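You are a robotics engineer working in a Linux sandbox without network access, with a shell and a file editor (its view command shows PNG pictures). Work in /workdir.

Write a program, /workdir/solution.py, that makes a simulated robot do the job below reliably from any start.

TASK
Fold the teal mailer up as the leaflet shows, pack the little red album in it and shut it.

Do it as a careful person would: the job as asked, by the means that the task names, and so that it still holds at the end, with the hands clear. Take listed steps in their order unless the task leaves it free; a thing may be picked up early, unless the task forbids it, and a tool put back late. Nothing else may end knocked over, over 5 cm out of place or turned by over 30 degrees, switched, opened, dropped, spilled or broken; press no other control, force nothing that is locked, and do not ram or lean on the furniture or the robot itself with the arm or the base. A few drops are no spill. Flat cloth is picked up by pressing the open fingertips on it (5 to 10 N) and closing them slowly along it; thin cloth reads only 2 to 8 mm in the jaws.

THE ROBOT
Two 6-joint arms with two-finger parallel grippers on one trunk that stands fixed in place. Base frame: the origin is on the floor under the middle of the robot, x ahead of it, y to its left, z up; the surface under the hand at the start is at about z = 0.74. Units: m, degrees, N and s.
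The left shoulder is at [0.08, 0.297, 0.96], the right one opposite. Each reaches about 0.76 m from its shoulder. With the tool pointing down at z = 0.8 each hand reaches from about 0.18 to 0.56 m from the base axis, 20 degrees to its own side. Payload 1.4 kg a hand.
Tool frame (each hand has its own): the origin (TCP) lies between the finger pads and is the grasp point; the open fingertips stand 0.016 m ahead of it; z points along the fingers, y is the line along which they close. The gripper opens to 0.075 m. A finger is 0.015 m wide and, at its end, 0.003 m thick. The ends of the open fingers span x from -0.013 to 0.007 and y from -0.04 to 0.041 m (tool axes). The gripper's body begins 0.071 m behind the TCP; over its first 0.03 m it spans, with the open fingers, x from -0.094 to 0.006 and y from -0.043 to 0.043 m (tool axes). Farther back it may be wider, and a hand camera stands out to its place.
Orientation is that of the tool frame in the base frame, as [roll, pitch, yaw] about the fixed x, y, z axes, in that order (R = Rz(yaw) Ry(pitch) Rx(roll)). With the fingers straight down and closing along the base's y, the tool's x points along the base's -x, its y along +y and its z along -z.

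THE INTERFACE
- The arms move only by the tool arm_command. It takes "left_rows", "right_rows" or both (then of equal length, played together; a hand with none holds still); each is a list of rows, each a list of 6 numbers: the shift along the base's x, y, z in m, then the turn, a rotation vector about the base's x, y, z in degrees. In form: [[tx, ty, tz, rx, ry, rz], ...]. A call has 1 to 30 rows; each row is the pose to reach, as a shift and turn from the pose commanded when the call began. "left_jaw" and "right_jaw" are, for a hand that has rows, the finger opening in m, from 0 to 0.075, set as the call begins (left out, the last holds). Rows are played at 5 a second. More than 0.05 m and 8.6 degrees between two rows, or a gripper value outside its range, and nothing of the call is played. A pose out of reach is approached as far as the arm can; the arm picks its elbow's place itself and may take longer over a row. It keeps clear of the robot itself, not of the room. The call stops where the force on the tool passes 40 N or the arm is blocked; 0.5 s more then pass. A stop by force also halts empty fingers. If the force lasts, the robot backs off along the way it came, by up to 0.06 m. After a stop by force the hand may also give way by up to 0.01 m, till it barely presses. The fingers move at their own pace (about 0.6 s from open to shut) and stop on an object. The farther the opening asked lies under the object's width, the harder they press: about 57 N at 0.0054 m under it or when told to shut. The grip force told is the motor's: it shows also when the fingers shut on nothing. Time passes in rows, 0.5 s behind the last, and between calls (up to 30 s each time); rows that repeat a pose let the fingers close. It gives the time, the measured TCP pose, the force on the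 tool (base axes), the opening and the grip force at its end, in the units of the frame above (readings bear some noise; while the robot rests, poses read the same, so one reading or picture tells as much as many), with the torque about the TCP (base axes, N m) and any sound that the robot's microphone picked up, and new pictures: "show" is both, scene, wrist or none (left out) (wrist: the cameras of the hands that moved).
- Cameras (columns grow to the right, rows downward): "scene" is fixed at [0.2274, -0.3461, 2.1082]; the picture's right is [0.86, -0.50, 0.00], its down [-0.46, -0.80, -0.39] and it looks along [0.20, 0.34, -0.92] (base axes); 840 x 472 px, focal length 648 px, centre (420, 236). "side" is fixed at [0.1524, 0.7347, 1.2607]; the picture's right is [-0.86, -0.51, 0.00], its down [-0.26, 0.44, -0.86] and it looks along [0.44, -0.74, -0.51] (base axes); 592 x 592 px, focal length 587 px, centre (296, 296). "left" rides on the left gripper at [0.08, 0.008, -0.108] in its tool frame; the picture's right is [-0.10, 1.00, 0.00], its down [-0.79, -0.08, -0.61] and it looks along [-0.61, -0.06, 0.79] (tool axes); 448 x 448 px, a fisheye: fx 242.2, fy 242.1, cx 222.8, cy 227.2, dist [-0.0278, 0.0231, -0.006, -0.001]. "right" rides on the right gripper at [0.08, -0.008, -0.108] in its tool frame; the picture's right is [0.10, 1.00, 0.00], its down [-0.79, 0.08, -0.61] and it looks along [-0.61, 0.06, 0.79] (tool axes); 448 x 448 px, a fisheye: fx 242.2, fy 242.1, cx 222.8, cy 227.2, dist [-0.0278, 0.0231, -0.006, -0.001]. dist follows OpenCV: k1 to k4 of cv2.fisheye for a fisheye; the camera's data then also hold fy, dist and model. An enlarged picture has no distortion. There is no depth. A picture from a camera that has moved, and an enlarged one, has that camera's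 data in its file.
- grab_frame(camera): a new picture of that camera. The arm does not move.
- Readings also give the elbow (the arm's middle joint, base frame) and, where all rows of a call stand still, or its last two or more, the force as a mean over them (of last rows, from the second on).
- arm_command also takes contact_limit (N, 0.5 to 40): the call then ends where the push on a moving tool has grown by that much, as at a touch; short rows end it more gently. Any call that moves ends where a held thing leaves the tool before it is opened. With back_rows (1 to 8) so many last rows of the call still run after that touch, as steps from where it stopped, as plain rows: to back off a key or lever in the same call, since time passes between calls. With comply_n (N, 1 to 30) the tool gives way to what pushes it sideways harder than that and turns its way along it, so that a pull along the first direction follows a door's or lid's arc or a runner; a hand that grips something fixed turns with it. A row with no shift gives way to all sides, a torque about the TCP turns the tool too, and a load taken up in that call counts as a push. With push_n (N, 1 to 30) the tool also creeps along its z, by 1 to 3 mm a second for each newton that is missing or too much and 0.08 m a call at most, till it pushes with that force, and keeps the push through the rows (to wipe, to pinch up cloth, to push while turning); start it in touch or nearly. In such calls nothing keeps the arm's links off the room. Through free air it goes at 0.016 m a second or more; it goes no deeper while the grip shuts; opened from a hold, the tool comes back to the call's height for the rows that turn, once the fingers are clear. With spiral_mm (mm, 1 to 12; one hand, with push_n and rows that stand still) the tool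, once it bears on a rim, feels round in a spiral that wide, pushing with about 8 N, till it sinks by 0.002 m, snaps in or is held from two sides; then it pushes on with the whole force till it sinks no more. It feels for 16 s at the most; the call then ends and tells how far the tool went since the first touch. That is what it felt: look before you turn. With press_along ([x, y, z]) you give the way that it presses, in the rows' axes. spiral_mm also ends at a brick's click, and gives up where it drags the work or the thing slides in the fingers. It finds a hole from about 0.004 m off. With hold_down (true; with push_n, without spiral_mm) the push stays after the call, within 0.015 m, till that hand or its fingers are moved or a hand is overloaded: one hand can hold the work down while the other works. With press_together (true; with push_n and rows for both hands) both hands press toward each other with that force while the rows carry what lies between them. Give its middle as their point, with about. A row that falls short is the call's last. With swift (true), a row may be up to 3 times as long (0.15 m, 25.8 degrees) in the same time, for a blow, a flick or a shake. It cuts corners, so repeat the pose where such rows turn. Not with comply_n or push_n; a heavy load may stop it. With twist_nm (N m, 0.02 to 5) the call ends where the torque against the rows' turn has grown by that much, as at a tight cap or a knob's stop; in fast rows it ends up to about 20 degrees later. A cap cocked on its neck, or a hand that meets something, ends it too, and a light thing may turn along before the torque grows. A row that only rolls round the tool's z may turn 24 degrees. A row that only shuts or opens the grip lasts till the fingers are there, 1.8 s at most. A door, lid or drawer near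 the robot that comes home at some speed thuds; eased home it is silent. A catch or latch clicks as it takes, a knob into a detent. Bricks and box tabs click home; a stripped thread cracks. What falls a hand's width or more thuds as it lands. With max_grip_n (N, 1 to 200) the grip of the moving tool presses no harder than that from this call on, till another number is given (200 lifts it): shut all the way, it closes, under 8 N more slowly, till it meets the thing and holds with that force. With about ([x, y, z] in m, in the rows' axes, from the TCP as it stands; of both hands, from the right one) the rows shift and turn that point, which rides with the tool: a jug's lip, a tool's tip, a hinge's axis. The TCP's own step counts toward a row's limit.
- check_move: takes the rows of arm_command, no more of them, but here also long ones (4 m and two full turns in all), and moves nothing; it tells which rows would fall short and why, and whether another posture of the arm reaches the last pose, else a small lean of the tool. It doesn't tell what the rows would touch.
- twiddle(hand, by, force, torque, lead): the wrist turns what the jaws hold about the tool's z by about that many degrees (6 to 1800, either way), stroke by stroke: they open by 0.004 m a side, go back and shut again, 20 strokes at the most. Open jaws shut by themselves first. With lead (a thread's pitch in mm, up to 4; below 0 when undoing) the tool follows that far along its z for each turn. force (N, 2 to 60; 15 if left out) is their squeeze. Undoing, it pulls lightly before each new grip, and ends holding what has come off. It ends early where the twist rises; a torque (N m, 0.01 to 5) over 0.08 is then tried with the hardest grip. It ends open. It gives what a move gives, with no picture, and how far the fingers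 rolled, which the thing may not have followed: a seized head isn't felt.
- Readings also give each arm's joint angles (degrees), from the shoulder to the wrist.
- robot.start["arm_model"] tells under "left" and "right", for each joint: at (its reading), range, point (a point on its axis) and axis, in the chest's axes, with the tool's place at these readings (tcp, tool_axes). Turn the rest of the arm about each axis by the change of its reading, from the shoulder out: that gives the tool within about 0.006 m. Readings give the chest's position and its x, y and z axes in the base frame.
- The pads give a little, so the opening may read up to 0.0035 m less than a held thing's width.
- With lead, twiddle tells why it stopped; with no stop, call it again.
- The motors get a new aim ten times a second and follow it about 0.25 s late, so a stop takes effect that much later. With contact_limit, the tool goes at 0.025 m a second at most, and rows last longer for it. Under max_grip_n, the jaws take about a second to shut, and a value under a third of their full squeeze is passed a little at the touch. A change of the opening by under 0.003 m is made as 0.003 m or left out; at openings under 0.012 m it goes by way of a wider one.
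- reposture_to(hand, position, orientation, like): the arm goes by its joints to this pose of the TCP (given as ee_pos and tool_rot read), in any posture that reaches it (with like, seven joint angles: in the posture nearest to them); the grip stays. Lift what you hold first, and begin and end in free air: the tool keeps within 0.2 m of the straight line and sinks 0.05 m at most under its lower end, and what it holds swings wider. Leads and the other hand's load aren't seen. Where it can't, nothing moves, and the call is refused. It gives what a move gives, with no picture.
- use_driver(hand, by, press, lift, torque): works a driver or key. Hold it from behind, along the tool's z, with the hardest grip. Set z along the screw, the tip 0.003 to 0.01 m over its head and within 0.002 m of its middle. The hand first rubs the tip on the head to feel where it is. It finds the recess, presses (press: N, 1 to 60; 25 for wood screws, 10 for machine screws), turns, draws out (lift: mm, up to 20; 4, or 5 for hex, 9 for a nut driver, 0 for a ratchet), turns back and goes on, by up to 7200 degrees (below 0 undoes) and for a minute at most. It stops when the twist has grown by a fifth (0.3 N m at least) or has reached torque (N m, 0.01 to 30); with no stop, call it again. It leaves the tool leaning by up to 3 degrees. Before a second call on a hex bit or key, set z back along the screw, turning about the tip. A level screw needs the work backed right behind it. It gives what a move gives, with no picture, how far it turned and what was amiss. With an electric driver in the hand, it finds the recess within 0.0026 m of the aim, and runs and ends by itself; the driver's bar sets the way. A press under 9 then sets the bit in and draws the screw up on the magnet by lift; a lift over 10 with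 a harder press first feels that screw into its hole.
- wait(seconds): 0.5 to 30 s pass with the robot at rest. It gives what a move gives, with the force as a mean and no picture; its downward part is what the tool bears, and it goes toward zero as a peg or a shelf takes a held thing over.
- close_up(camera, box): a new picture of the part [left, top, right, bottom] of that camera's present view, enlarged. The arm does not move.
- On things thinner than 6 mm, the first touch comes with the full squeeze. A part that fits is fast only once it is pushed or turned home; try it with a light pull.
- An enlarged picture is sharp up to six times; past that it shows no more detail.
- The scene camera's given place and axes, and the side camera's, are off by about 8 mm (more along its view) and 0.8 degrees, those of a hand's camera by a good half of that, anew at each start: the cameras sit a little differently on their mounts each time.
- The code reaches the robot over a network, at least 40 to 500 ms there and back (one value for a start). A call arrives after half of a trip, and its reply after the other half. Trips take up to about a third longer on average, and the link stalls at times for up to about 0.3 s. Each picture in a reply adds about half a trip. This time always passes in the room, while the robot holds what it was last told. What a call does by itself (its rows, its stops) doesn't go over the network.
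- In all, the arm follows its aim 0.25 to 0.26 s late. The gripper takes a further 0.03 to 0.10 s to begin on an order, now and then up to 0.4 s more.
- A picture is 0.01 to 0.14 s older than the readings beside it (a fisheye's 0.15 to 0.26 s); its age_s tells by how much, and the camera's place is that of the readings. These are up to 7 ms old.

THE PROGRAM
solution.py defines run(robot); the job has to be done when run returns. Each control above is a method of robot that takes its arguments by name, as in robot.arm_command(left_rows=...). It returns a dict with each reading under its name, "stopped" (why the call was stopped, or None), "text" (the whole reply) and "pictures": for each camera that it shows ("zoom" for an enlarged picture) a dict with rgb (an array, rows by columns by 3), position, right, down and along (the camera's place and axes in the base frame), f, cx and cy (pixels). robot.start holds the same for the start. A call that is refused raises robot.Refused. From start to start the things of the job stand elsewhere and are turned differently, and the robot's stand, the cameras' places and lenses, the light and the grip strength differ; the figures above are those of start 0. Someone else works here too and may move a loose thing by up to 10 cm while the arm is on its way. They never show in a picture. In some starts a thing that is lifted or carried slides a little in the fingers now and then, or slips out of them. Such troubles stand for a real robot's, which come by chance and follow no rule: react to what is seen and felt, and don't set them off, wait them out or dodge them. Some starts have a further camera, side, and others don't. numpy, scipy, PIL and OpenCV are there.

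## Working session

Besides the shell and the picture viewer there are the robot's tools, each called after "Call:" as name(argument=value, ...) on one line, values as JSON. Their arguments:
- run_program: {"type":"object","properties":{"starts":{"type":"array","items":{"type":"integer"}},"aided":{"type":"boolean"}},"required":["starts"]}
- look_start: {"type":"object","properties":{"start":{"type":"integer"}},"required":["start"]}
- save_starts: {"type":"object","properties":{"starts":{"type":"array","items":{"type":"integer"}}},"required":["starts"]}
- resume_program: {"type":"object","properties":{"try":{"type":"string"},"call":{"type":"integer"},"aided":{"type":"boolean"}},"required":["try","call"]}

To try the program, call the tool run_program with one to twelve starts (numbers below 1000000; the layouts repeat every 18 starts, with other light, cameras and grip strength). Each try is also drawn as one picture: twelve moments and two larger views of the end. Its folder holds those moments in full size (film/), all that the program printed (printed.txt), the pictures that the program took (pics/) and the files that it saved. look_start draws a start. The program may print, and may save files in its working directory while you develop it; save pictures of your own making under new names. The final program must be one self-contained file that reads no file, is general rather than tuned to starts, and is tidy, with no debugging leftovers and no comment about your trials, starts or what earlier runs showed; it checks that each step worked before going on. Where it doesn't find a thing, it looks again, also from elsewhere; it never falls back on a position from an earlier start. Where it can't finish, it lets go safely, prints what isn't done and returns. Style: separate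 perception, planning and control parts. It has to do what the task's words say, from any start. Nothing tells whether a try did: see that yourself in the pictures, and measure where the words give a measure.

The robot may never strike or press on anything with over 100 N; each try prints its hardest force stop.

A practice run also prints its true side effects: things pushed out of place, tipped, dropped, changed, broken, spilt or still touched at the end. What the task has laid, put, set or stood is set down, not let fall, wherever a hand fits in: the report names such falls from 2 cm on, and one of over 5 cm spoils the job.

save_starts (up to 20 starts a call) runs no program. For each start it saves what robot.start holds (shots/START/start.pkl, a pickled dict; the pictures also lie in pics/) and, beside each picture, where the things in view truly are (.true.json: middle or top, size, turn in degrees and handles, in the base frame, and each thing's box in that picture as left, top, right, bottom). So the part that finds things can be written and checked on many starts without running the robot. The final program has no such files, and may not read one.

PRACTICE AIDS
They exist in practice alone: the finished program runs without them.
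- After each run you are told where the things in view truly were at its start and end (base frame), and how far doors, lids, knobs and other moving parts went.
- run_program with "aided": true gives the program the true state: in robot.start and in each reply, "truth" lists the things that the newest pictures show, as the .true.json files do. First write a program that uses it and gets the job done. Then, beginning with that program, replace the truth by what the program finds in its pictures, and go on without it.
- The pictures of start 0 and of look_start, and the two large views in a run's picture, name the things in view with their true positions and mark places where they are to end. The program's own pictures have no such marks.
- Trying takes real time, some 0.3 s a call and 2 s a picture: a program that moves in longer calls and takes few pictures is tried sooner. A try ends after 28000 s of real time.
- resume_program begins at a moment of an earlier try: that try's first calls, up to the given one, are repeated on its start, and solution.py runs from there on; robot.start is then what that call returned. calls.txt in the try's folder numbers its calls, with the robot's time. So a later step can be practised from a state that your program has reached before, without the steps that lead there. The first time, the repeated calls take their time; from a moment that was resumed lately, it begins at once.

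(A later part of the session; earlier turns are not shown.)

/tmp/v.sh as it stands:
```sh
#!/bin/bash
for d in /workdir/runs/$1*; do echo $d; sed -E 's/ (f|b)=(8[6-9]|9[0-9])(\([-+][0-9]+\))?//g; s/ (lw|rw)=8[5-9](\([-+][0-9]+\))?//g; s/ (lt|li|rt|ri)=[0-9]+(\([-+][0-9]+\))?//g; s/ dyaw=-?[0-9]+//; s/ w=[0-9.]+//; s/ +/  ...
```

```bash
cd /workdir; cat src/a_math.py src/b_mailer.py src/e_plan.py dev/harness.py
```

```text
import re
from collections import namedtuple
from contextlib import suppress
from functools import partial

import cv2
import numpy as np
from scipy.optimize import least_squares
from scipy.spatial import cKDTree
from scipy.spatial.transform import Rotation

EX, EY, EZ = np.eye(3)
ZERO = np.zeros(3)
TABLE = 740.0


class Setback(Exception):
    """A step did not work out."""


class Halt(Setback):
    """A move ended early, but without a knock."""


def require(condition, complaint):
    if not condition:
        raise Setback(complaint)


def cos(deg):
    return np.cos(np.radians(deg))


def sin(deg):
    return np.sin(np.radians(deg))


def vec(*values):
    return np.array(values, float)


def norm(v):
    return float(np.sqrt(np.dot(v, v)))


def unit(v):
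    return np.asarray(v, float) / norm(v)


def cross(a, b):
    return vec(a[1] * b[2] - a[2] * b[1], a[2] * b[0] - a[0] * b[2], a[0] * b[1] - a[1] * b[0])


def azimuth(v):
    return np.degrees(np.arctan2(v[1], v[0]))


def bearing(deg):
    return vec(cos(deg), sin(deg), 0)


def wrap(deg, period=360):
    return (deg + period / 2) % period - period / 2


def turn(v):
    """Rotation matrix of a rotation vector in degrees."""
    return cv2.Rodrigues(np.radians(np.asarray(v, float)))[0]


def turn_of(R):
    return Rotation.from_matrix(R).as_rotvec(degrees=True)


def frame(z, x_hint):
    z = unit(z)
    x = unit(x_hint - z * (z @ x_hint))
    return np.array([x, cross(z, x), z]).T
from a_math import *

CARD = 3.0


def arc(cx, cy, radius, start, end, n=6):
    return [(cx + radius * cos(a), cy + radius * sin(a)) for a in np.linspace(start, end, n)]


def blank():
    """Panels of the flat blank: parent, a point of the crease, the way out from it, outline."""
    panels = {
        "base": (None, None, None, [(-93.2, -59), (93.2, -59), (93.2, 59), (-93.2, 59)]),
        "front": ("base", (0, -59), -EY, [(-90, -59), (-90, -111.3), *arc(0, -111.3, 10, 180, 0), (90, -111.3), (90, -59)]),
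        "back": ("base", (0, 59), EY, [(-90, 59), (90, 59), (90, 112.3), (-90, 112.3)]),
        "lid": ("back", (0, 112.3), EY, [(-82, 112.3), (82, 112.3), (82, 226.7), (-82, 226.7)]),
        "tuck": ("lid", (0, 226.7), EY, [(-77.5, 226.7), (77.5, 226.7), *arc(57.5, 253, 20, 0, 90), *arc(-57.5, 253, 20, 90, 180)]),
    }
    ear = [(89.9, 61.5), (141, 61.5), (145, 65), (145, 93), (120, 108), (89.9, 109.5)]
    inner = [(153.1, 56), (204.5, 53)]
    halves = {
        "front ear": ("front", 89.9, [(x, -y) for x, y in ear]),
        "back ear": ("back", 89.9, ear),
        "wing": ("lid", 82, [(82, 115), (95, 119.5), (110, 135), (126, 165), (126, 204), (82, 219)]),
        "outer": ("base", 93.2, [(93.2, -59.5), (146.4, -59.5), (146.4, 59.5), (93.2, 59.5)]),
        "top": ("outer", 146.4, [(146.4, -56.3), (153.1, -56.3), (153.1, 56.3), (146.4, 56.3)]),
        "inner": ("top", 153.1, inner + [(x, -y) for x, y in inner[::-1]]),
    }
    for side, k in (("left", -1), ("right", 1)):
        for name, (parent, crease, outline) in halves.items():
            parent = parent if parent in panels else f"{side} {parent}"
            panels[f"{side} {name}"] = (parent, (k * crease, 0), k * EX, [(k * x, y) for x, y in outline])
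    return panels


PANELS = blank()
HINGES = list(PANELS)[1:]
POSE = ["x", "y", "z", "yaw", "pitch", "roll"]


def paint_blank():
    """Panel number of each square millimetre of the flat blank, -1 beside it."""
    image = np.full((500, 500), -1, "i2")
    for i, (*_, outline) in enumerate(PANELS.values()):
        cv2.fillPoly(image, [np.round((np.array(outline) + BLANK_ORIGIN) * 8).astype("i4")], i, shift=3)
    return image


BLANK_ORIGIN = vec(250, 170)
BLANK = paint_blank()


def panel_at(points):
    cell = np.clip(np.nan_to_num(points[..., :2]) + BLANK_ORIGIN + 0.5, 0, 499).astype(int)
    return BLANK[cell[..., 1], cell[..., 0]]


class Rim:
    """Points along all outlines in the flat blank."""

    def __init__(self, step=4.0):
        rows = []
        for i, (*_, outline) in enumerate(PANELS.values()):
            corners = np.array(outline, float)
            if cv2.contourArea(corners.astype("f4"), True) < 0:
                corners = corners[::-1]
            for a, b in zip(corners, np.roll(corners, -1, 0)):
                n, d = int(np.ceil(norm(b - a) / step)), unit(b - a)
                rows += [(*(a + (b - a) * t / n), CARD / 2, d[1], -d[0], 0, i, t) for t in range(n)]
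        rows = np.array(rows)
        self.point, self.normal, self.panel = rows[:, :3], rows[:, 3:6], rows[:, 6].astype(int)
        self.corner = rows[:, 7] == 0
        beyond = panel_at(self.point + 1.5 * self.normal)
        parent = np.array([-9] + [list(PANELS).index(PANELS[name][0]) for name in HINGES])
        self.cut = (beyond < 0) | ((parent[beyond] != self.panel) & (parent[self.panel] != beyond))


RIM = Rim()


class Mailer(dict):
    """Pose and crease angles. Own frame: origin under the base's middle, x to the right, y to the back."""

    def but(self, changes=(), **more):
        return Mailer({**self, **dict(changes), **more})

    def toward(self, other, share):
        return Mailer({name: value + (other[name] - value) * share for name, value in self.items()})

    def level(self):
        return self.but(z=TABLE, pitch=0, roll=0)

    def tipped(self, pivot, **angles):
        """With another pitch or roll, turned about a point of the base."""
        box = self.but(angles)
        return box.but(zip("xyz", self.origin + (self.axes - box.axes) @ pivot))

    @property
    def origin(self):
        return vec(self["x"], self["y"], self["z"])

    @property
    def axes(self):
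        return turn(EZ * self["yaw"]) @ turn([self["pitch"], self["roll"], 0])

    def own(self, point):
        return (point - self.origin) @ self.axes

    def spot(self, panel, x, y, z=CARD / 2):
        """Where a point of the flat blank is now, in the mailer's own frame."""
        R, t = self.frames()[panel]
        return self.own(R @ vec(x, y, z) + t)

    def frames(self):
        """Rotation and shift that carry each panel from the flat blank into the base frame."""
        frames = {"base": (self.axes, self.origin)}
        for name in HINGES:
            parent, point, out, _ = PANELS[name]
            (Rp, tp), pivot, R = frames[parent], vec(*point, CARD / 2), turn(cross(out, EZ) * self[name])
            frames[name] = (Rp @ R, tp + Rp @ (pivot - R @ pivot))
        return frames

    def stacked(self):
        R, t = zip(*self.frames().values())
        return np.array(R), np.array(t)

    def cloud(self):
        grid = np.mgrid[-210:210:6, -115:275:6, 1.5:2].reshape(3, -1).T
        grid = grid[panel_at(grid) >= 0]
        points, panel = np.vstack([grid, RIM.point]), np.r_[panel_at(grid), RIM.panel]
        R, t = self.stacked()
        return np.einsum("nij,nj->ni", R[panel], points) + t[panel]


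def flat_mailer(x, y, yaw):
    return Mailer(dict.fromkeys(POSE + HINGES, 0.0), x=x, y=y, z=TABLE, yaw=yaw)


ALBUM_SIZE = vec(56, 90, 22)
Album = namedtuple("Album", "centre yaw")


def album_corners(album):
    """The four upper corners, then the four lower ones."""
    signs = np.array([(x, y, z) for z in (1, -1) for x, y in ((1, 1), (-1, 1), (-1, -1), (1, -1))])
    return (signs * ALBUM_SIZE / 2) @ turn(EZ * album.yaw).T + album.centre
from d_see import *


def tool(lean, toward, x_heading):
    """Fingers down, then leaned so that they point toward one azimuth; the tool's x began along the other."""
    return turn(cross(bearing(toward), EZ) * lean) @ frame(-EZ, bearing(x_heading))


def hand_tool(hand, lean, toward, x_heading):
    """As tool for the right hand, mirrored for the left."""
    return tool(lean, toward, x_heading) if hand == "right" else tool(lean, 180 - toward, 180 - x_heading)


def pad(opening):
    """The end of the finger on the tool's y side; a negative opening gives the other one."""
    return vec(-2, opening / 2, 16)


def at(box, point, R, tip=TIP, force=ZERO):
    """The pose with its tip at a point; point, orientation and force are in the mailer's frame."""
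    R = box.axes @ R
    return Pose(box.origin + box.axes @ np.asarray(point, float) - R @ tip, R, box.axes @ np.asarray(force, float))


def reach_out(hand, point, lean, force=ZERO):
    """Fingertips at a point of the base frame, leaning away from the hand's shoulder."""
    out = azimuth(point - SHOULDER[hand])
    R = tool(lean, out, out + 180)
    return Pose(point - R @ TIP, R, np.asarray(force, float))


def drawn_back(pose, distance):
    return Pose(pose.p - pose.R[:, 2] * distance, pose.R)


def shifted(pose, shift):
    return Pose(pose.p + shift, pose.R, pose.force)


def landing(pose):
    """The last millimetres down to a pose that bears on something, slowly, and only then its force."""
    return [Pose(pose.p + up * EZ, pose.R) for up in (12, 8, 4, 0)] + [pose]


def halfway(hand, start, goal):
    """Between two poses, turned the way round that the joints allow."""
    return Pose((start.p + goal.p) / 2, linkage(hand, (joints(hand, start) + joints(hand, goal)) / 2)[0].R)


def above_table(pose, opening):
    """Raised as far as is needed to keep the hand off the table."""
    return shifted(pose, max(0, TABLE + 7 - hand_points(pose, opening)[:, 2].min()) * EZ)


def rest_pose(hand):
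    return reach_out(hand, vec(260, -400 * SIDE[hand], 905), 0)


class Pinch(namedtuple("Pinch", "panel x y heading flip z", defaults=[CARD / 2])):
    """A grip on a panel: place of the TCP and heading of the fingers in the flat blank; flip is the side of the tool's y."""

    def pose(self, box, force=ZERO):
        R, t = box.frames()[self.panel]
        z, y = bearing(self.heading), self.flip * EZ
        return Pose(R @ vec(self.x, self.y, self.z) + t, R @ np.array([cross(y, z), y, z]).T, box.axes @ np.asarray(force, float))

    def as_held(self, box, pose):
        R, t = box.frames()[self.panel]
        x, y, _ = (pose.p - t) @ R
        return self._replace(x=x, y=y, heading=self.heading + wrap(azimuth(pose.R[:, 2] @ R) - self.heading))


def plan_way(hand, start, goal, opening, things, other_hand, room=25.0):
    """Poses that lead through free air from start to goal, and what is left of the cost of coming near anything."""
    trees = cKDTree(things), cKDTree(other_hand)
    q0, q1, rotation = joints(hand, start), joints(hand, goal), turn_of(goal.R @ start.R.T)
    tips = start.p + start.R @ TIP, goal.p + goal.R @ TIP

    def way(x, by_joints):
        for t in np.linspace(0, 1, 13)[1:]:
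            s = np.clip((t - x[6]) / (1 - x[6] - x[7]), 0, 1)
            R = linkage(hand, q0 + (q1 - q0) * s)[0].R if by_joints and t < 1 else turn(rotation * s) @ start.R
            detour = [np.interp(t, [0, 0.25, 0.75, 1], [0, a, b, 0]) for a, b in zip(x[:3], x[3:6])]
            yield Pose(tips[0] * (1 - t) + tips[1] * t + detour - R @ TIP, R)

    def gaps(pose):
        points = hand_points(pose, opening)
        body = np.vstack([points, wrist_points(hand, pose)])
        return vec(trees[0].query(body, distance_upper_bound=room)[0].min(),
                   trees[1].query(body, distance_upper_bound=room + 15)[0].min() - 15,
                   points[:, 2].min() - TABLE + 5, trunk_gap(points), 4 * margin(hand, pose))

    def cost(x, by_joints, bound):
        total, q = (norm(x[:3]) + norm(x[3:6])) / 330, q0
        for pose in list(way(x, by_joints))[:-1]:
            before, q = q, joints(hand, pose)
            total += max(0, np.abs(q - before).max() - 25) / 5 + 10 * np.sum(np.maximum(0, 1 - gaps(pose) / room) ** 2)
            if total > bound:
                break
        return total

    best = (1e9, None, None)
    for by_joints in (False, True):
        for up in (0, 50, 100):
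            x = vec(0, 0, up, 0, 0, up, 0.1, 0.1)
            best = min(best, (cost(x, by_joints, best[0]), x, by_joints), key=lambda entry: entry[0])
    random = np.random.default_rng(0)
    for _ in range(150):
        if best[0] < 0.8:
            break
        x = best[1] + random.normal(size=8) * np.repeat([30, 0.1], [6, 2]) * (random.random(8) < 0.5)
        x[6:] = np.clip(x[6:], 0, 0.4)
        by_joints = best[2] ^ (random.random() < 0.15)
        best = min(best, (cost(x, by_joints, best[0]), x, by_joints), key=lambda entry: entry[0])
    return list(way(*best[1:])), best[0]


def freedom(hand, pose, opening=0.0, other_hand=None):
    """Millimetres of room toward the robot's body and its joint limits."""
    room = 4 * margin(hand, pose)
    if room > 0:
        points = hand_points(pose, opening)
        room = min(room, trunk_gap(points))
        if other_hand is not None:
            room = min(room, cKDTree(other_hand).query(points)[0].min() - 15)
    return room


def survey_poses(hand, box, random):
    """Endless varied poses over the work place from which the hand's camera sees the flat mailer."""
    middle = box.origin + 50 * box.axes[:, 1]
    while True:
        R = turn(-90 * EZ) @ hand_tool(hand, random.uniform(0, 60), random.uniform(60, 260), random.uniform(-180, 180))
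        tip = random.uniform([280, -110 - 40 * SIDE[hand], TABLE + 60], [500, 190 - 40 * SIDE[hand], TABLE + 150])
        pose = Pose(tip - R @ TIP, R)
        sight = middle - pose.p - R @ vec(80, 0, -108)
        if unit(sight) @ R @ vec(-0.61, 0, 0.79) > 0.8 and norm(sight) > 200 and freedom(hand, pose, 75) > 40:
            points = hand_points(pose, 75)
            if points[:, 2].min() > TABLE + 50 and points[:, 0].max() < 560:
                yield pose


def drag_plan(box, goal):
    """A spot on the flat blank and a lean for each hand's fingertips, and the mailer's states on the way."""
    steps = int(max(norm(goal.origin - box.origin) / 20, abs(goal["yaw"] - box["yaw"]) / 8)) + 1
    states = [box.toward(goal, share) for share in np.linspace(0, 1, steps + 1)]

    def room(choice):
        least = 70
        for state in states[:-1:2] + states[-1:]:
            left, right = (reach_out(hand, state.origin + state.axes @ spot, lean) for hand, (spot, lean) in zip(HANDS, choice))
            least = min(least, freedom("left", left), freedom("right", right, 0, hand_points(left, 0)))
        return least

    lefts = [(vec(x, y, CARD), lean) for x, y in ((-125, 0), (-110, 85), (-50, 150), (-30, 205)) for lean in (20, 12, 5)]
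    rights = [(vec(x, y, CARD), lean) for x, y in ((120, 0), (165, 10)) for lean in (20, 35)]
    return dict(zip(HANDS, max(((a, b) for a in lefts for b in rights), key=room))), states


def dragging_posture(hand, points):
    """Poses for the fingertips at all the points. They slip on what they lean over by more than 45 degrees."""
    def touch(point, force=ZERO, *, lean, aside, roll):
        out = azimuth(point - SHOULDER[hand]) + aside
        R = tool(lean, out, out + 180 + roll)
        return Pose(point - R @ TIP, R, force)

    def room(pose):
        return min(26, margin(hand, pose), 0.6 * trunk_gap(hand_points(pose, 40)))

    choices = [partial(touch, lean=lean, aside=aside, roll=roll)
               for roll, aside in ((0, 0), (60, 0), (90, 15), (105, 10)) for lean in (10, 15, 20, 25, 30, 35, 39, 42)]
    return max(choices, key=lambda choice: min(room(choice(point)) for point in points))


def near_corner(album, hand):
    """From the middle of the album's cover to the spot on it that the hand reaches best."""
    axes, half = turn(album.yaw * EZ), vec(*ALBUM_SIZE[:2], 48) / 2 - 24
    return axes @ np.clip(unit(SHOULDER[hand] - album.centre) @ axes * 32, -half, half)
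"""dev wrapper: notes, truth comparison, overlays, state save/resume"""
import sys,pickle,time,os,traceback,copy; sys.path.insert(0,'/workdir/src')
import g_job,f_control,e_plan,d_see,h_fold,i_shut,j_run
from j_run import *
np.set_printoptions(precision=1,suppress=True,linewidth=200)
LOG=open('notes.txt','a')
def note(*a): print(*a,file=LOG,flush=True)
ab=lambda k:''.join(w[0] for w in k.split())
TRUE={'front wall':'front','back wall':'back','lid':'lid','tuck flap':'tuck'}
for s in ('left','right'): TRUE.update({f'{s} front ear':f'{s} front ear',f'{s} back ear':f'{s} back ear',f'{s} lid wing':f'{s} wing',f'{s} outer wall':f'{s} outer',f'{s} wall top':f'{s} top',f'{s} inner wall':f'{s} inner'})
class Proxy:
    def __init__(s,robot,side=True):
        s.robot=robot; s.n=0; s.truth={}; s.Refused=robot.Refused; s.start=dict(robot.start); s.last=robot.start; s.take(robot.start)
        if not side: s.start['pictures']={k:v for k,v in s.start['pictures'].items() if k!='side'}
    def take(s,r):
        if 'left_ee_pos' in r: s.last=r
        for t in r.get('truth') or []: s.truth[t['name'].replace('teal mailer ','')]=dict(t,n=s.n)
    def __getattr__(s,name):
        def call(**k):
            if name=='arm_command' and G.get('skip',0)>0: G['skip']-=1; return dict(s.last,stopped=None,text='')
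            s.n+=1; r=getattr(s.robot,name)(**k); s.take(r)
            extra=[l[:150] for l in r['text'].split('\n') if l and not any(l.startswith(x) for x in ('time','left_','right_','chest','left joints allow','right joints allow','stops so far'))] if name=='arm_command' else [name+' '+l for l in r['text'].split('\n') if 'heard' in l]
            if extra: note('   !',s.n,extra)
            return r
        return call
G={}
def draw(view,m,size=400):
    im=np.ascontiguousarray(view.data['rgb'][...,::-1]).copy(); st=m.stacked(); P=rim_points(st); px=view.project(P); vis=unhidden(st,rim_points(st,out=1.0),view.position)
    for p,v in zip(px,vis):
        if v and np.abs(p).max()<5000: cv2.circle(im,(int(p[0]*8),int(p[1]*8)),7,(255,0,255),-1,cv2.LINE_AA,3)
    H,W=im.shape[:2]
    if W>H: c=int(np.clip(np.median(px[:,0]),H//2,W-H//2)); im=im[:,c-H//2:c+H//2]
    return cv2.resize(im,(size,size),interpolation=cv2.INTER_AREA)
def compare(box,since):
    R=G['robot']; T=R.truth; out=[]; m=T.get('teal mailer')
    if m and m['n']>=since:
        off=G.get('off',np.zeros(3)); p=turn(EZ*off[2])@(np.array([*m['centre'][:2],0])*1000-G.get('c0',ZERO))+G.get('c0',ZERO)+[*off[:2],0]
        out.append(f"dxy={(box.origin-p)[:2].round().astype(int)} dyaw={box['yaw']-m['yaw']-off[2]:.0f} tilt={m['tilt']}")
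    for k,v in T.items():
        if k in TRUE and v['n']>=since and (abs(v['now'])>4 or abs(box[TRUE[k]])>4) and not (TRUE[k] in G['bench'].locked and abs(v['now']-90)<3):
            e=box[TRUE[k]]-v['now']; out.append(f"{ab(TRUE[k])}={v['now']:.0f}"+(f"({e:+.0f})" if abs(e)>=2.5 else ''))
    return ' '.join(out)
def seen(views,fit,spread):
    R=G['robot']; m=fit.box; box=G['bench'].box
    note(f"  [{R.n}] look {m.origin[:2].round().astype(int)} {m['yaw']:.0f} z{m['z']-TABLE:.0f} p{m['pitch']:.0f} r{m['roll']:.0f} n{fit.agreeing} b{100*bare_share(views,m):.0f} |",compare(m,R.n-len(views)+1) if R.truth else ' '.join(f"{ab(k)}={m[k]:.0f}" for k in HINGES if abs(m[k])>4 and k not in G['bench'].locked))
    cv2.imwrite(f'look_{R.n:04d}.jpg',np.hstack([draw(v,m) for v in views]))
    pickle.dump(([({k:(cv2.imencode('.png',x)[1] if k=='rgb' else x) for k,x in v.data.items()},v.position,v.axes) for v in views],dict(box),spread,dict(m),{k:v for k,v in R.truth.items() if v['n']>R.n-len(views)},G.get('off'),G.get('c0')),open(f'look_{R.n:04d}.pkl','wb'))
def say(tag,hand,tip=TIP):
    b=G['bench']; a=b.hands[hand]; p=a.pose; r=G['robot'].last
    note(f"  [{G['robot'].n}] {tag} {hand[0]} {b.box.own(p.p+p.R@tip).round().astype(int)} e={((p.p-a.aim.p)@b.box.axes).round().astype(int)} F={(np.array(r[hand+'_contact_force'])@b.box.axes).round().astype(int)} w={a.opening:.1f}")
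def way_logged(hand,*a,**k):
    t=time.time(); way,cost=e_plan.plan_way(hand,*a,**k)
    if cost>3: note(f'    [{G["robot"].n}] travel {hand} cost {cost:.1f}')
    return way,cost
def album_logged(views,*a,**k):
    A=d_see.find_album(views,*a,**k); t=G['robot'].truth.get('little red album')
    note(f'  [{G["robot"].n}] album',A and (A.centre.round(),round(A.yaw)),(A.centre[:2]-np.array(t['centre'][:2])*1000-G.get('off',ZERO)[:2],round(wrap(A.yaw-t['yaw'],180))) if A and t else '')
    pickle.dump(([({k:(cv2.imencode('.png',x)[1] if k=='rgb' else x) for k,x in v.data.items()},v.position,v.axes) for v in views],a,t,G.get('off')),open(f'album_{G["robot"].n:04d}.pkl','wb')); return A
def solve_logged(S,box):
    out=d_see.solve_arm_errors(S,box); pickle.dump((S,dict(box)),open('sightings.pkl','wb')); t=G['robot'].truth.get('teal mailer')
    if t: G['c0']=np.array([*t['centre'][:2],0])*1000; G['off']=np.r_[out[1].origin[:2]-G['c0'][:2],out[1]['yaw']-t['yaw']]
    note('  calib',[len(v) for v in S.values()],f'misfit {out[2]:.2f}','off',G.get('off')); return out
g_job.seen=seen; g_job.plan_way=way_logged; g_job.find_album=i_shut.find_album=album_logged; g_job.solve_arm_errors=solve_logged; g_job.say=say; g_job.note=note
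def save(name):
    b=G['bench']; R=G['robot']
    if G.get('saved')==R.n: return
    G['saved']=R.n
    st=dict(n=R.n,arms=b.hands.arms,offsets=b.eyes.offsets,fixed={k:v.data for k,v in b.eyes.fixed.items()},bench={k:v for k,v in vars(b).items() if k not in('hands','eyes')},G={k:G[k] for k in('off','c0') if k in G})
    pickle.dump(st,open(f'state_{R.n}.pkl','wb')); note(f'=== {name} done at call {R.n}')
def peek(tag):
    if G.get("nopeek"): return
    b=G['bench']; R=G['robot']; n=R.n; b.eyes.enlarged('scene',b.box.cloud()); T=R.truth; m=T.get('teal mailer')
    note(f'  [{R.n}] peek {tag}:',f"tilt={m['tilt']}" if m and m['tilt']>1 else '',*[f"{ab(TRUE[k])}={v['now']:.0f}" for k,v in T.items() if k in TRUE and v['n']>n and abs(v['now'])>G.get('least',4) and not (TRUE[k] in b.locked and abs(v['now']-90)<3)])
def grips(): note('   grips',*[f'{h[0]}:{g.x:.0f},{g.y:.0f},{g.heading:.0f}' for h,g in G['bench'].grips.items()])
for M in (g_job,h_fold,i_shut,j_run): M.mark=save; M.say=say; M.note=note; M.peek=peek; M.grips=grips
def begin(robot,resume=None,side=True):
    R=G['robot']=Proxy(robot,side)
    if resume:
        st=pickle.load(open(f'/workdir/runs/{resume[0]}/state_{resume[1]}.pkl','rb')); R.n=st['n']; G.update(st['G'])
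        b=Bench.__new__(Bench); b.hands=Hands.__new__(Hands); b.hands.robot=R; b.hands.heard=''; b.hands.arms=st['arms']
        b.eyes=Eyes.__new__(Eyes); b.eyes.robot=R; b.eyes.hands=b.hands; b.eyes.offsets=st['offsets']; b.eyes.fixed={k:View(v) for k,v in st['fixed'].items() if side or k=='scene'}; b.attempt=0; vars(b).update(st['bench'])
    else: b=Bench(R)
    G['bench']=b; return b
def steps(robot,names,resume=None,side=True):
    b=begin(robot,resume,side)
    for f in names:
        try: f(b)
        except Setback as e: note('SETBACK',f.__name__,e,'at call',G['robot'].n); return
        except Exception: note(traceback.format_exc()[-900:]); return
        save(f.__name__)
def stages(robot,first=0,last=99,resume=None,side=True,extra=()):
    b=begin(robot,resume,side)
    for _,*S in list(extra)+STAGES[first:last]:
        try: carry_out(b,S)
        except Setback as e: note('GAVE UP',e,'at call',G['robot'].n); break
        except Exception: note(traceback.format_exc()[-900:]); return
    if last>=len(STAGES):
        for h in HANDS:
            with suppress(Setback): b.withdraw(h)
def true_box():
    b=G['bench']; m=G['robot'].truth['teal mailer']; off=G.get('off',np.zeros(3)); p=turn(EZ*off[2])@(np.array([*m['centre'][:2],0])*1000-G['c0'])+G['c0']+[*off[:2],0]
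    return b.box.level().but(x=p[0],y=p[1],yaw=m['yaw']+off[2])
def true_say(tag,hand,tip=TIP):
    b=G['bench']; peek(tag); box=true_box(); p=b.hands[hand].pose; r=G['robot'].last; q=b.hands[OTHER[hand]].pose
    note(f"      true-frame tip {box.own(p.p+p.R@tip).round(1)} z={(p.R[:,2]@box.axes).round(2)} F={(np.array(r[hand+'_contact_force'])@box.axes).round()} w={b.hands[hand].opening:.1f} other {box.own(q.p).round()} box {box.origin[:2].round()} {box['yaw']:.1f}")
```

```bash
cd /workdir; /tmp/v.sh 160; ls runs | tail -20; for r in 159_start424 159_start416 159_start425; do echo $r; grep -n "===" runs/$r/notes.txt | tail -22 | tr '\n' ';' | sed 's/=== //g; s/ done at call//g'; echo; done; grep -l "bend_tuck done" runs/14[0-9]_*/notes.txt runs/15[0-9]_*/notes.txt | tr '\n' ' '
```

```text
/workdir/runs/160_start424
 look [426 23] -49 z1 p1 r-0 n544 b1 | dxy=[ 2 -1] tilt=0 l=74 t=26
 astride r [ 0 -92 79] e=[-1 4 2] F=[0 0 0] stop l [ 2 64 53]  l=74 t=27
 astride r [ -1 -84 72] e=[-1 6 2] F=[ 0 -8 0] stop l [ 3 66 52]  l=73 t=39
 astride r [ -1 -75 72] e=[-2 8 1] F=[ 0 -8 1] stop l [ 3 67 52]  l=70 t=54
 astride r [ -2 -50 78] e=[-2 19 7] F=[ 1 -6 1] stop l [ 2 67 50]  l=57 t=92
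 astride r [ -2 -21 85] e=[-2 33 14] F=[ 0 -1 -1] stop l [ 0 65 49]  l=48 t=129
 astride r [-2 -9 92] e=[-2 34 21] F=[0 1 0] stop l [-2 61 48]  l=43 t=147
 astride r [-2 -1 98] e=[-3 31 27] F=[ 0 0 -1] stop l [-2 60 49]  l=40 t=156
 astride r [ 1 -73 101] e=[0 3 1] F=[ 0 1 -1] stop l [ 1 65 54]  l=39 t=86
  l=39 t=86
=== single done at call 643
155_start404
156_start404
157_start404
158_start414
158_start415
158_start416
158_start417
158_start418
158_start419
158_start420
158_start421
158_start422
158_start423
158_start424
158_start425
159_start416
159_start420
159_start424
159_start425
160_start424
159_start424
83:hold_left_wall 375;88:fold_right_ears 407;91:raise 423;116:fold_right_wall 477;118:set_mailer_aside 485;135:pack_album 539;145:fold_wings 567;152:lower_lid 600;158:bend_tuck 618;187:recover 666;189:size_up_lid 673;224:recover 721;226:size_up_lid 728;262:recover 776;264:size_up_lid 783;270:bend_tuck 802;290:recover 847;292:size_up_lid 854;297:lower_tuck_edge 867;331:overfold_tuck 909;363:enter_tuck 940;369:press_lid 962;
159_start416
2:calibrate 62;15:lay_out 110;27:take_front_wall 176;30:crease_back_wall 193;34:fold_front_wall 209;42:fold_back_wall 232;47:fold_left_ears 262;52:raise 287;77:fold_left_wall 334;80:hold_left_wall 352;85:fold_right_ears 382;88:raise 398;109:fold_right_wall 446;111:set_mailer_aside 454;127:pack_album 506;137:fold_wings 533;144:lower_lid 563;150:bend_tuck 584;173:recover 621;175:size_up_lid 628;207:enter_tuck 663;212:press_lid 683;
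159_start425
2:calibrate 62;12:lay_out 93;24:take_front_wall 158;27:crease_back_wall 175;31:fold_front_wall 191;39:fold_back_wall 214;44:fold_left_ears 242;49:raise 267;74:fold_left_wall 317;77:hold_left_wall 336;82:fold_right_ears 366;85:raise 382;110:fold_right_wall 433;112:set_mailer_aside 441;124:recover 484;128:pack_album 490;138:fold_wings 518;145:lower_lid 551;151:bend_tuck 570;188:overfold_tuck 613;220:enter_tuck 647;225:press_lid 666;
runs/145_start321/notes.txt runs/145_start322/notes.txt runs/145_start324/notes.txt runs/145_start325/notes.txt runs/145_start326/notes.txt runs/145_start327/notes.txt runs/145_start328/notes.txt runs/145_start329/notes.txt runs/146_start323/notes.txt runs/159_start416/notes.txt runs/159_start424/notes.txt runs/159_start425/notes.txt 
```

```bash
cd /workdir; cat src/d_see.py
```

```text
from b_mailer import *
from c_arm import *

TEAL, WOOD = 0.62, 0.17


class View:
    """A picture with its camera. tint is 0 on the table, about 0.3 on grey things and 1 on teal card."""

    def __init__(self, picture):
        self.data = picture
        self.position = 1000 * np.array(picture["position"], float)
        self.axes = frame(picture["along"], np.array(picture["right"], float))
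        self.rgb = cv2.GaussianBlur(np.asarray(picture["rgb"], "f4"), (0, 0), 0.8) + 6
        self.size = self.rgb.shape[:2]
        tint = np.log((self.rgb[..., 1] + self.rgb[..., 2]) / 2 / self.rgb[..., 0])
        wood = tint[(tint < -0.27) & (tint > -0.75) & (self.rgb[..., 0] > 90)]
        self.table_tint = float(np.median(wood)) if wood.size > 500 else -0.5
        self.tint = np.where(self.rgb.max(2) > 20, tint - self.table_tint, 0.35).astype("f4")
        evidence = (self.tint > TEAL).astype("f4") - (self.tint < WOOD)
        self.evidence = cv2.resize(evidence, None, fx=0.25, fy=0.25, interpolation=cv2.INTER_AREA)
        self.scale = 1.0

    def move(self, offset):
        """Shift (mm) and turn (degrees) the camera in its own axes."""
        self.position, self.axes = self.position + self.axes @ offset[:3], self.axes @ turn(offset[3:])

    def project(self, points, offset=None):
        d = self.data
        c = (points - self.position) @ self.axes
        if offset is not None:
            c = (c - offset[:3]) @ turn(offset[3:])
        if d.get("dist") is None:
            xy = c[..., :2] / np.maximum(c[..., 2:], 1.0)
        else:
            r = np.hypot(c[..., :1], c[..., 1:2]) + 1e-9
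            a = np.arctan2(r, c[..., 2:])
            xy = c[..., :2] / r * a * np.polyval([*d["dist"][::-1], 1], np.minimum(a, 1.5) ** 2)
        return xy * [d["f"], d.get("fy") or d["f"]] + [d["cx"] - 0.5, d["cy"] - 0.5]

    def red(self):
        r, g, b = self.rgb.transpose(2, 0, 1)
        return cv2.morphologyEx(((g - b < 0.3 * (r - b)) & (self.tint < 0)).astype("u1"), cv2.MORPH_OPEN, np.ones((2, 2)))

    def density(self, points):
        """Pixels per millimetre."""
        return self.data["f"] / np.linalg.norm(points - self.position, axis=-1)


def sample(image, pixels, outside):
    pixels = pixels.astype("f4")
    return cv2.remap(image, pixels[..., 0], pixels[..., 1], cv2.INTER_LINEAR, borderValue=outside)


def painted(polygons, shape, scale=1.0):
    mask = np.zeros(shape, "u1")
    for polygon in polygons:
        cv2.fillPoly(mask, [np.clip((polygon + 0.5) * scale * 8 - 4, -30000, 30000).astype("i4")], 1, shift=3)
    return mask


def by_panel(pixels):
    return np.split(pixels, np.flatnonzero(np.diff(RIM.panel)) + 1)


def rim_points(stacked, lift=0.0, chosen=slice(None), out=0.0):
    """Outline points in the base frame, lift mm above the middle of the card and out mm beyond the edge."""
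    R, t = stacked
    panel = RIM.panel[chosen]
    local = RIM.point[chosen] + out * RIM.normal[chosen] + np.multiply.outer(lift, EZ)
    return np.einsum("nij,nj->ni", R[panel], local) + t[panel]


def unhidden(stacked, points, eye):
    """Which of the points no panel hides from the eye."""
    R, t = stacked
    near = np.einsum("pji,pnj->pni", R, points - t[:, None]) - EZ * CARD / 2
    far = (np.einsum("pji,pj->pi", R, eye - t) - EZ * CARD / 2)[:, None]
    hit = near + (far - near) * (near[..., 2:] / (near[..., 2:] - far[..., 2:] + 1e-9))
    crossed = (near[..., 2] * far[..., 2] < 0) & (np.abs(near[..., 2]) > 0.5)
    return ~(crossed & (panel_at(hit) == np.arange(len(R))[:, None])).any(0)


Matches = namedtuple("Matches", "chosen lift target normal density")


def rim_profiles(view, stacked, offset, lift):
    """Pixels of the outline points, outward normals in the picture, pixels per mm, and which points can be used."""
    points = rim_points(stacked, lift)
    pixels, density = view.project(points, offset), view.density(points)
    along = pixels - np.roll(pixels, 1, 0)
    length = np.linalg.norm(along, axis=1)
    normal = along[:, ::-1] * [1, -1] / (length[:, None] + 1e-9)
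    outward = view.project(rim_points(stacked, lift, out=1.0), offset) - pixels
    normal *= np.where(np.sum(normal * outward, 1) < 0, -1, 1)[:, None]
    inside = ((pixels > 0) & (pixels < view.size[::-1])).all(1)
    return pixels, normal, density, inside & ~RIM.corner & (length > density)


def match_silhouette(view, stacked, offset, reach):
    """Pair points of the model's silhouette with the edge of the teal, looking up to reach mm away."""
    R, t = stacked
    lift = (np.sign(np.einsum("ni,ni->n", R[:, :, 2], view.position - t) - CARD / 2) * CARD / 2)[RIM.panel]
    pixels, normal, density, usable = rim_profiles(view, stacked, offset, lift)
    beside = sample(painted(by_panel(pixels), view.size), pixels[:, None] + normal[:, None] * vec(2.5, 5)[:, None], 1)
    chosen = np.flatnonzero(usable & (beside.max(1) == 0))
    if not chosen.size:
        return None
    pixels, normal, density = pixels[chosen], normal[chosen], density[chosen]
    half = int(min(60, reach * density.max())) + 6
    steps = np.arange(-half, half + 1.0)
    line = pixels[:, None] + normal[:, None] * steps[:, None]
    tint = sample(view.tint, line, 0.35)
    teal = tint > TEAL
    edge = np.zeros_like(teal)
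    edge[:, 5:-6] = teal[:, 4:-7] & teal[:, 5:-6] & ~teal[:, 6:-5] & ~teal[:, 7:-4] & ~teal[:, 9:-2]
    rows, k = np.arange(len(chosen)), np.argmin(np.where(edge, np.abs(steps), 1e3), 1).clip(5, len(steps) - 7)
    window = line[rows[:, None], k[:, None] + np.arange(-2, 5)]
    colour = sample(view.rgb, window, 0)
    level = (colour[..., 1] + colour[..., 2]) / 2 - colour[..., 0] * np.exp(view.table_tint + 0.5)
    shift = steps[k] - 2.5 + np.clip((level - level[:, -1:]) / (level[:, :1] - level[:, -1:] + 1e-3), 0, 1).sum(1)
    bright = colour[:, -1].min(1) > 110
    unshaded = (tint[rows, k + 4] < WOOD) | (shift > 1.5) | (bright & (reach < 10))
    framed = ((window[:, -1] > 1) & (window[:, -1] < np.subtract(view.size[::-1], 2))).all(1)
    good = edge[rows, k] & (np.abs(shift) < reach * density + 1) & unshaded & framed
    return Matches(chosen[good], lift[chosen[good]], (pixels + normal * shift[:, None])[good], normal[good], density[good])


def match_cut_edges(view, stacked, offset, reach):
    """Pair cut edges that face the camera with brown lines that have teal on both sides."""
    pixels, normal, density, usable = rim_profiles(view, stacked, offset, 0.0)
    points = rim_points(stacked)
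    width = np.abs(np.sum((view.project(rim_points(stacked, CARD), offset) - pixels) * normal, 1))
    facing = np.sum((rim_points(stacked, out=1.0) - points) * (view.position - points), 1) > 0
    chosen = np.flatnonzero(usable & RIM.cut & facing & (width > 1.5) & (width < 24))
    chosen = chosen[unhidden(stacked, rim_points(stacked, 0.0, chosen, 1.0), view.position)]
    if not chosen.size:
        return None
    pixels, normal, density = pixels[chosen], normal[chosen], density[chosen]
    pace = np.maximum(width[chosen], 3) / 4
    half = int(min(50, (reach * density / pace).max())) + 6
    steps = np.arange(-half, half + 1.0) * pace[:, None]
    line = pixels[:, None] + normal[:, None] * steps[..., None]
    sideways = (normal[:, ::-1] * [1, -1] * density[:, None])[:, None]
    tint = np.mean([sample(view.tint, line + sideways * s, 0.35) for s in (-2, 0, 2)], 0)
    flanks = np.minimum(np.roll(tint, 4, 1), np.roll(tint, -4, 1))
    dip = np.where(flanks > TEAL, flanks - (tint + np.roll(tint, 1, 1) + np.roll(tint, -1, 1)) / 3, 0)
    peak = (dip > 0.3) & (dip >= np.roll(dip, 1, 1)) & (dip >= np.roll(dip, -1, 1))
    peak[:, :4] = peak[:, -4:] = False
    rows, k = np.arange(len(chosen))[:, None], np.argmin(np.where(peak, np.abs(steps), 1e3), 1).clip(4, 2 * half - 4)[:, None]
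    window = k + np.arange(-3, 4)
    depth = np.maximum(flanks[rows, k] - tint[rows, window], 1e-3)
    shift = (depth * steps[rows, window]).sum(1) / depth.sum(1)
    good = peak[rows, k][:, 0] & (np.abs(shift) < reach * density + 1)
    return Matches(chosen[good], np.zeros(good.sum()), (pixels + normal * shift[:, None])[good], normal[good], density[good])


Fit = namedtuple("Fit", "box offsets information agreeing")


def fit_edges(views, box, spread, camera_spread=None, reaches=(12, 12, 8, 8, 5, 5, 3, 3), start=None):
    """Fit the entries of box named in spread to the card's edges; with camera_spread also each camera's offset."""
    names = list(spread)
    cameras = np.tile(np.repeat(camera_spread, 3), len(views)) if camera_spread else np.zeros(0)
    prior, sigma = np.r_[[box[n] for n in names], 0 * cameras], np.r_[list(spread.values()), cameras]
    x = np.r_[[(start or box)[n] for n in names], 0 * cameras]

    def unpack(x):
        return box.but(zip(names, x)), list(x[len(names):].reshape(-1, 6)) or [None] * len(views)

    def misfit(x, pairs):
        model, offsets = unpack(x)
        stacked = model.stacked()
        return np.concatenate([np.zeros(0)] + [
            np.sum((views[i].project(rim_points(stacked, m.lift, m.chosen), offsets[i]) - m.target) * m.normal, 1) / m.density
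            for i, m in pairs])

    for reach in reaches:
        model, offsets = unpack(x)
        stacked = model.stacked()
        pairs = [(i, m) for i, view in enumerate(views) for match in (match_silhouette, match_cut_edges)
                 if (m := match(view, stacked, offsets[i], reach))]
        error = misfit(x, pairs)
        J = np.array([misfit(x + 0.01 * e, pairs) - error for e in np.eye(len(x))]).T / 0.01
        step = np.zeros(len(x))
        for _ in range(4):
            weight = 0.3 / (1 + ((error + J @ step) / (reach / 3)) ** 2) / max(1, reach / 5) ** 2
            information = J.T @ (J * weight[:, None]) + np.diag(sigma ** -2.0)
            step = -np.linalg.solve(information, J.T @ (weight * error) + (x - prior) / sigma ** 2)
        x = x + step
    return Fit(*unpack(x), information, int((np.abs(error + J @ step) < 1.5).sum()))


def overlap(views, box):
    """Area in square millimetres of teal under the model's silhouette, less that of bare table."""
    points = rim_points(box.stacked())
    return sum(16 * float(view.evidence[painted(by_panel(view.project(points)), view.evidence.shape, 0.25) > 0].sum())
               / view.scale ** 2 for view in views)


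def search(score, values, spread, rounds=(1.0, 0.5, 0.25)):
    """Improve the dict of values one entry at a time, with steps in proportion to its spread."""
    best = score(values)
    for scale in rounds:
        for name, sigma in spread.items():
            centre = values
            for k in (-2, -1, 1, 2):
                trial = {**centre, name: centre[name] + k * scale * sigma}
                if (merit := score(trial)) > best:
                    best, values = merit, trial
    return values


def best_fit(views, fits):
    return max(fits, key=lambda fit: fit.agreeing + overlap(views, fit.box) / 30)


def bare_share(views, box):
    """How much of the model's silhouette lies on bare table rather than on teal."""
    points = rim_points(box.stacked())
    under = np.concatenate([view.evidence[painted(by_panel(view.project(points)), view.evidence.shape, 0.25) > 0] for view in views])
    return (under < -0.5).sum() / max(1, (np.abs(under) > 0.5).sum())


def fit_mailer(views, box, spread):
    """Refine the expected state: roughly by areas where it is very uncertain, then by edges."""
    rough = {name: sigma for name, sigma in spread.items() if sigma >= (6 if name in POSE else 8)}
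    start = search(lambda m: overlap(views, Mailer(m)) - 60 * sum(((m[n] - box[n]) / s) ** 2 for n, s in rough.items()),
                   box, rough, (1.0, 0.7, 0.5, 0.25))
    return best_fit(views, [fit_edges(views, box, spread, start=guess) for guess in ([box, start] if rough else [box])])


def relocate(views, box):
    """The place where the mailer fits best, if it has been moved as it is."""
    return Mailer(search(lambda m: overlap(views, Mailer(m)), box, dict(x=30, y=30, yaw=12), (1, 1, 0.5, 0.5, 0.25, 0.12)))


def top_view(view, image, height, step, outside=0):
    """The picture laid onto a level plane; rows run along x from 0, columns along y from -600."""
    grid = np.mgrid[0:1000:step, -600:600:step, height:height + 1][..., 0].transpose(1, 2, 0)
    return sample(image, view.project(grid), outside)


def find_flat_mailer(views, step=5):
    """Best place of the flat blank on the table, and the share of it that is seen as teal."""
    seen = np.clip(sum(top_view(v, (v.tint > TEAL).astype("f4") - (v.tint < WOOD), TABLE + CARD, step) for v in views), -1, 1)
    found = []
    for yaw in range(-250, 110, 4):
        outline = rim_points(flat_mailer(0, 0, yaw).stacked())[:, 1::-1] / step + 60
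        shape = painted(by_panel(outline), (121, 121)).astype("f4")
        _, best, _, (column, row) = cv2.minMaxLoc(cv2.filter2D(seen, -1, shape / shape.sum(), borderType=cv2.BORDER_CONSTANT))
        found.append((best, row * step, column * step - 600, yaw))
    share, x, y, yaw = max(found)
    return flat_mailer(x, y, yaw), share


def find_album(views, floor=TABLE):
    """The album lying flat at that height, or None."""
    reds = [view.red() for view in views]
    top = floor + ALBUM_SIZE[2]
    candidates = []
    for view, red in zip(views, reds):
        seen = cv2.morphologyEx(top_view(view, red, top, 2), cv2.MORPH_CLOSE, np.ones((5, 5)))
        for contour in cv2.findContours(seen, cv2.RETR_EXTERNAL, cv2.CHAIN_APPROX_SIMPLE)[0]:
            (column, row), (a, b), angle = cv2.minAreaRect(contour)
            if 15 < min(a, b) and max(a, b) < 70:
                candidates.append((cv2.contourArea(contour), dict(x=2 * row, y=2 * column - 600, yaw=-angle + (90 if a < b else 0))))
    if not candidates:
        return None
    guesses = [guess for _, guess in sorted(candidates, key=lambda candidate: -candidate[0])[:3]]

    def album(values):
        return Album(vec(values["x"], values["y"], top - ALBUM_SIZE[2] / 2), values["yaw"])

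    def patch(view, red, values):
        """Red around the album's place, with the print on its cover filled in."""
        near = painted([view.project(album(values).centre + 90 * np.array([bearing(a) for a in range(0, 360, 30)]))], view.size)
        points = cv2.findNonZero(red & near)
        return np.zeros_like(red) if points is None else painted([cv2.convexHull(points)[:, 0]], view.size)

    def score(values, patches):
        total = 0
        for view, red in zip(views, patches):
            corners = view.project(album_corners(album(values))).astype("f4")
            cover, body = painted([corners[:4]], view.size) > 0, painted([cv2.convexHull(corners)[:, 0]], view.size) > 0
            bare = cover & (red == 0) & (view.tint < WOOD)
            total += (int(red[body].sum()) + 0.2 * int(red[cover].sum()) - int(bare.sum())) / view.density(album(guesses[0]).centre) ** 2
        return total

    results = []
    for guess in guesses:
        patches = [patch(view, red, guess) for view, red in zip(views, reds)]
        values = search(lambda v: score(v, patches), guess, dict(x=6, y=6, yaw=10), (1, 0.5, 0.25, 0.12, 0.06))
        results.append((score(values, patches), values))
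    merit, values = max(results, key=lambda result: result[0])
    return album(values) if merit > 2500 else None


Sighting = namedtuple("Sighting", "reading travel nominal position axes weight")


def sight_camera(view, box):
    """Where the camera truly is, judged by the flat mailer, with the weight of that finding; None if it is not seen."""
    fit = fit_edges([view], box, {}, (12, 4), (35, 35, 25, 25, 15, 15, 8, 8, 5, 3, 3))
    if fit.agreeing < 90:
        return None
    view.move(fit.offsets[0])
    covariance = np.linalg.inv(fit.information) + np.diag(np.repeat([0.4, 0.07], 3) ** 2)
    return view.position, view.axes, np.linalg.cholesky(np.linalg.inv(covariance)).T


def solve_arm_errors(sightings, box):
    """Errors of both arms, and the mailer's place, that explain the sightings of each hand's camera."""
    def placed(x):
        return box.but(x=box["x"] + x[0], y=box["y"] + x[1], yaw=box["yaw"] + x[2])

    def errors(x):
        return {hand: ArmErrors(hand, ArmErrors.USUAL + values) for hand, values in zip(HANDS, np.split(x[3:], 2))}

    def misfit(x):
        moved, rows = placed(x), []
        R = box.axes @ moved.axes.T
        for hand, arm in errors(x).items():
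            for s in sightings[hand]:
                position, axes = arm.true_camera(*s.nominal, s.reading, s.travel)
                shift = R @ (position - moved.origin) + box.origin - s.position
                rows.append(s.weight @ np.r_[shift @ s.axes, turn_of(s.axes.T @ R @ axes)])
        return np.r_[np.concatenate(rows), x / spread]

    spread = np.r_[20, 20, 3, ArmErrors.SPREAD, ArmErrors.SPREAD]
    rough = least_squares(misfit, np.zeros(len(spread)), x_scale=spread, max_nfev=15, ftol=1e-3)
    solution = least_squares(misfit, rough.x, x_scale=spread, loss="soft_l1", f_scale=2.0, max_nfev=30, ftol=1e-4)
    return errors(solution.x), placed(solution.x), float(np.median(np.abs(solution.fun)))
```

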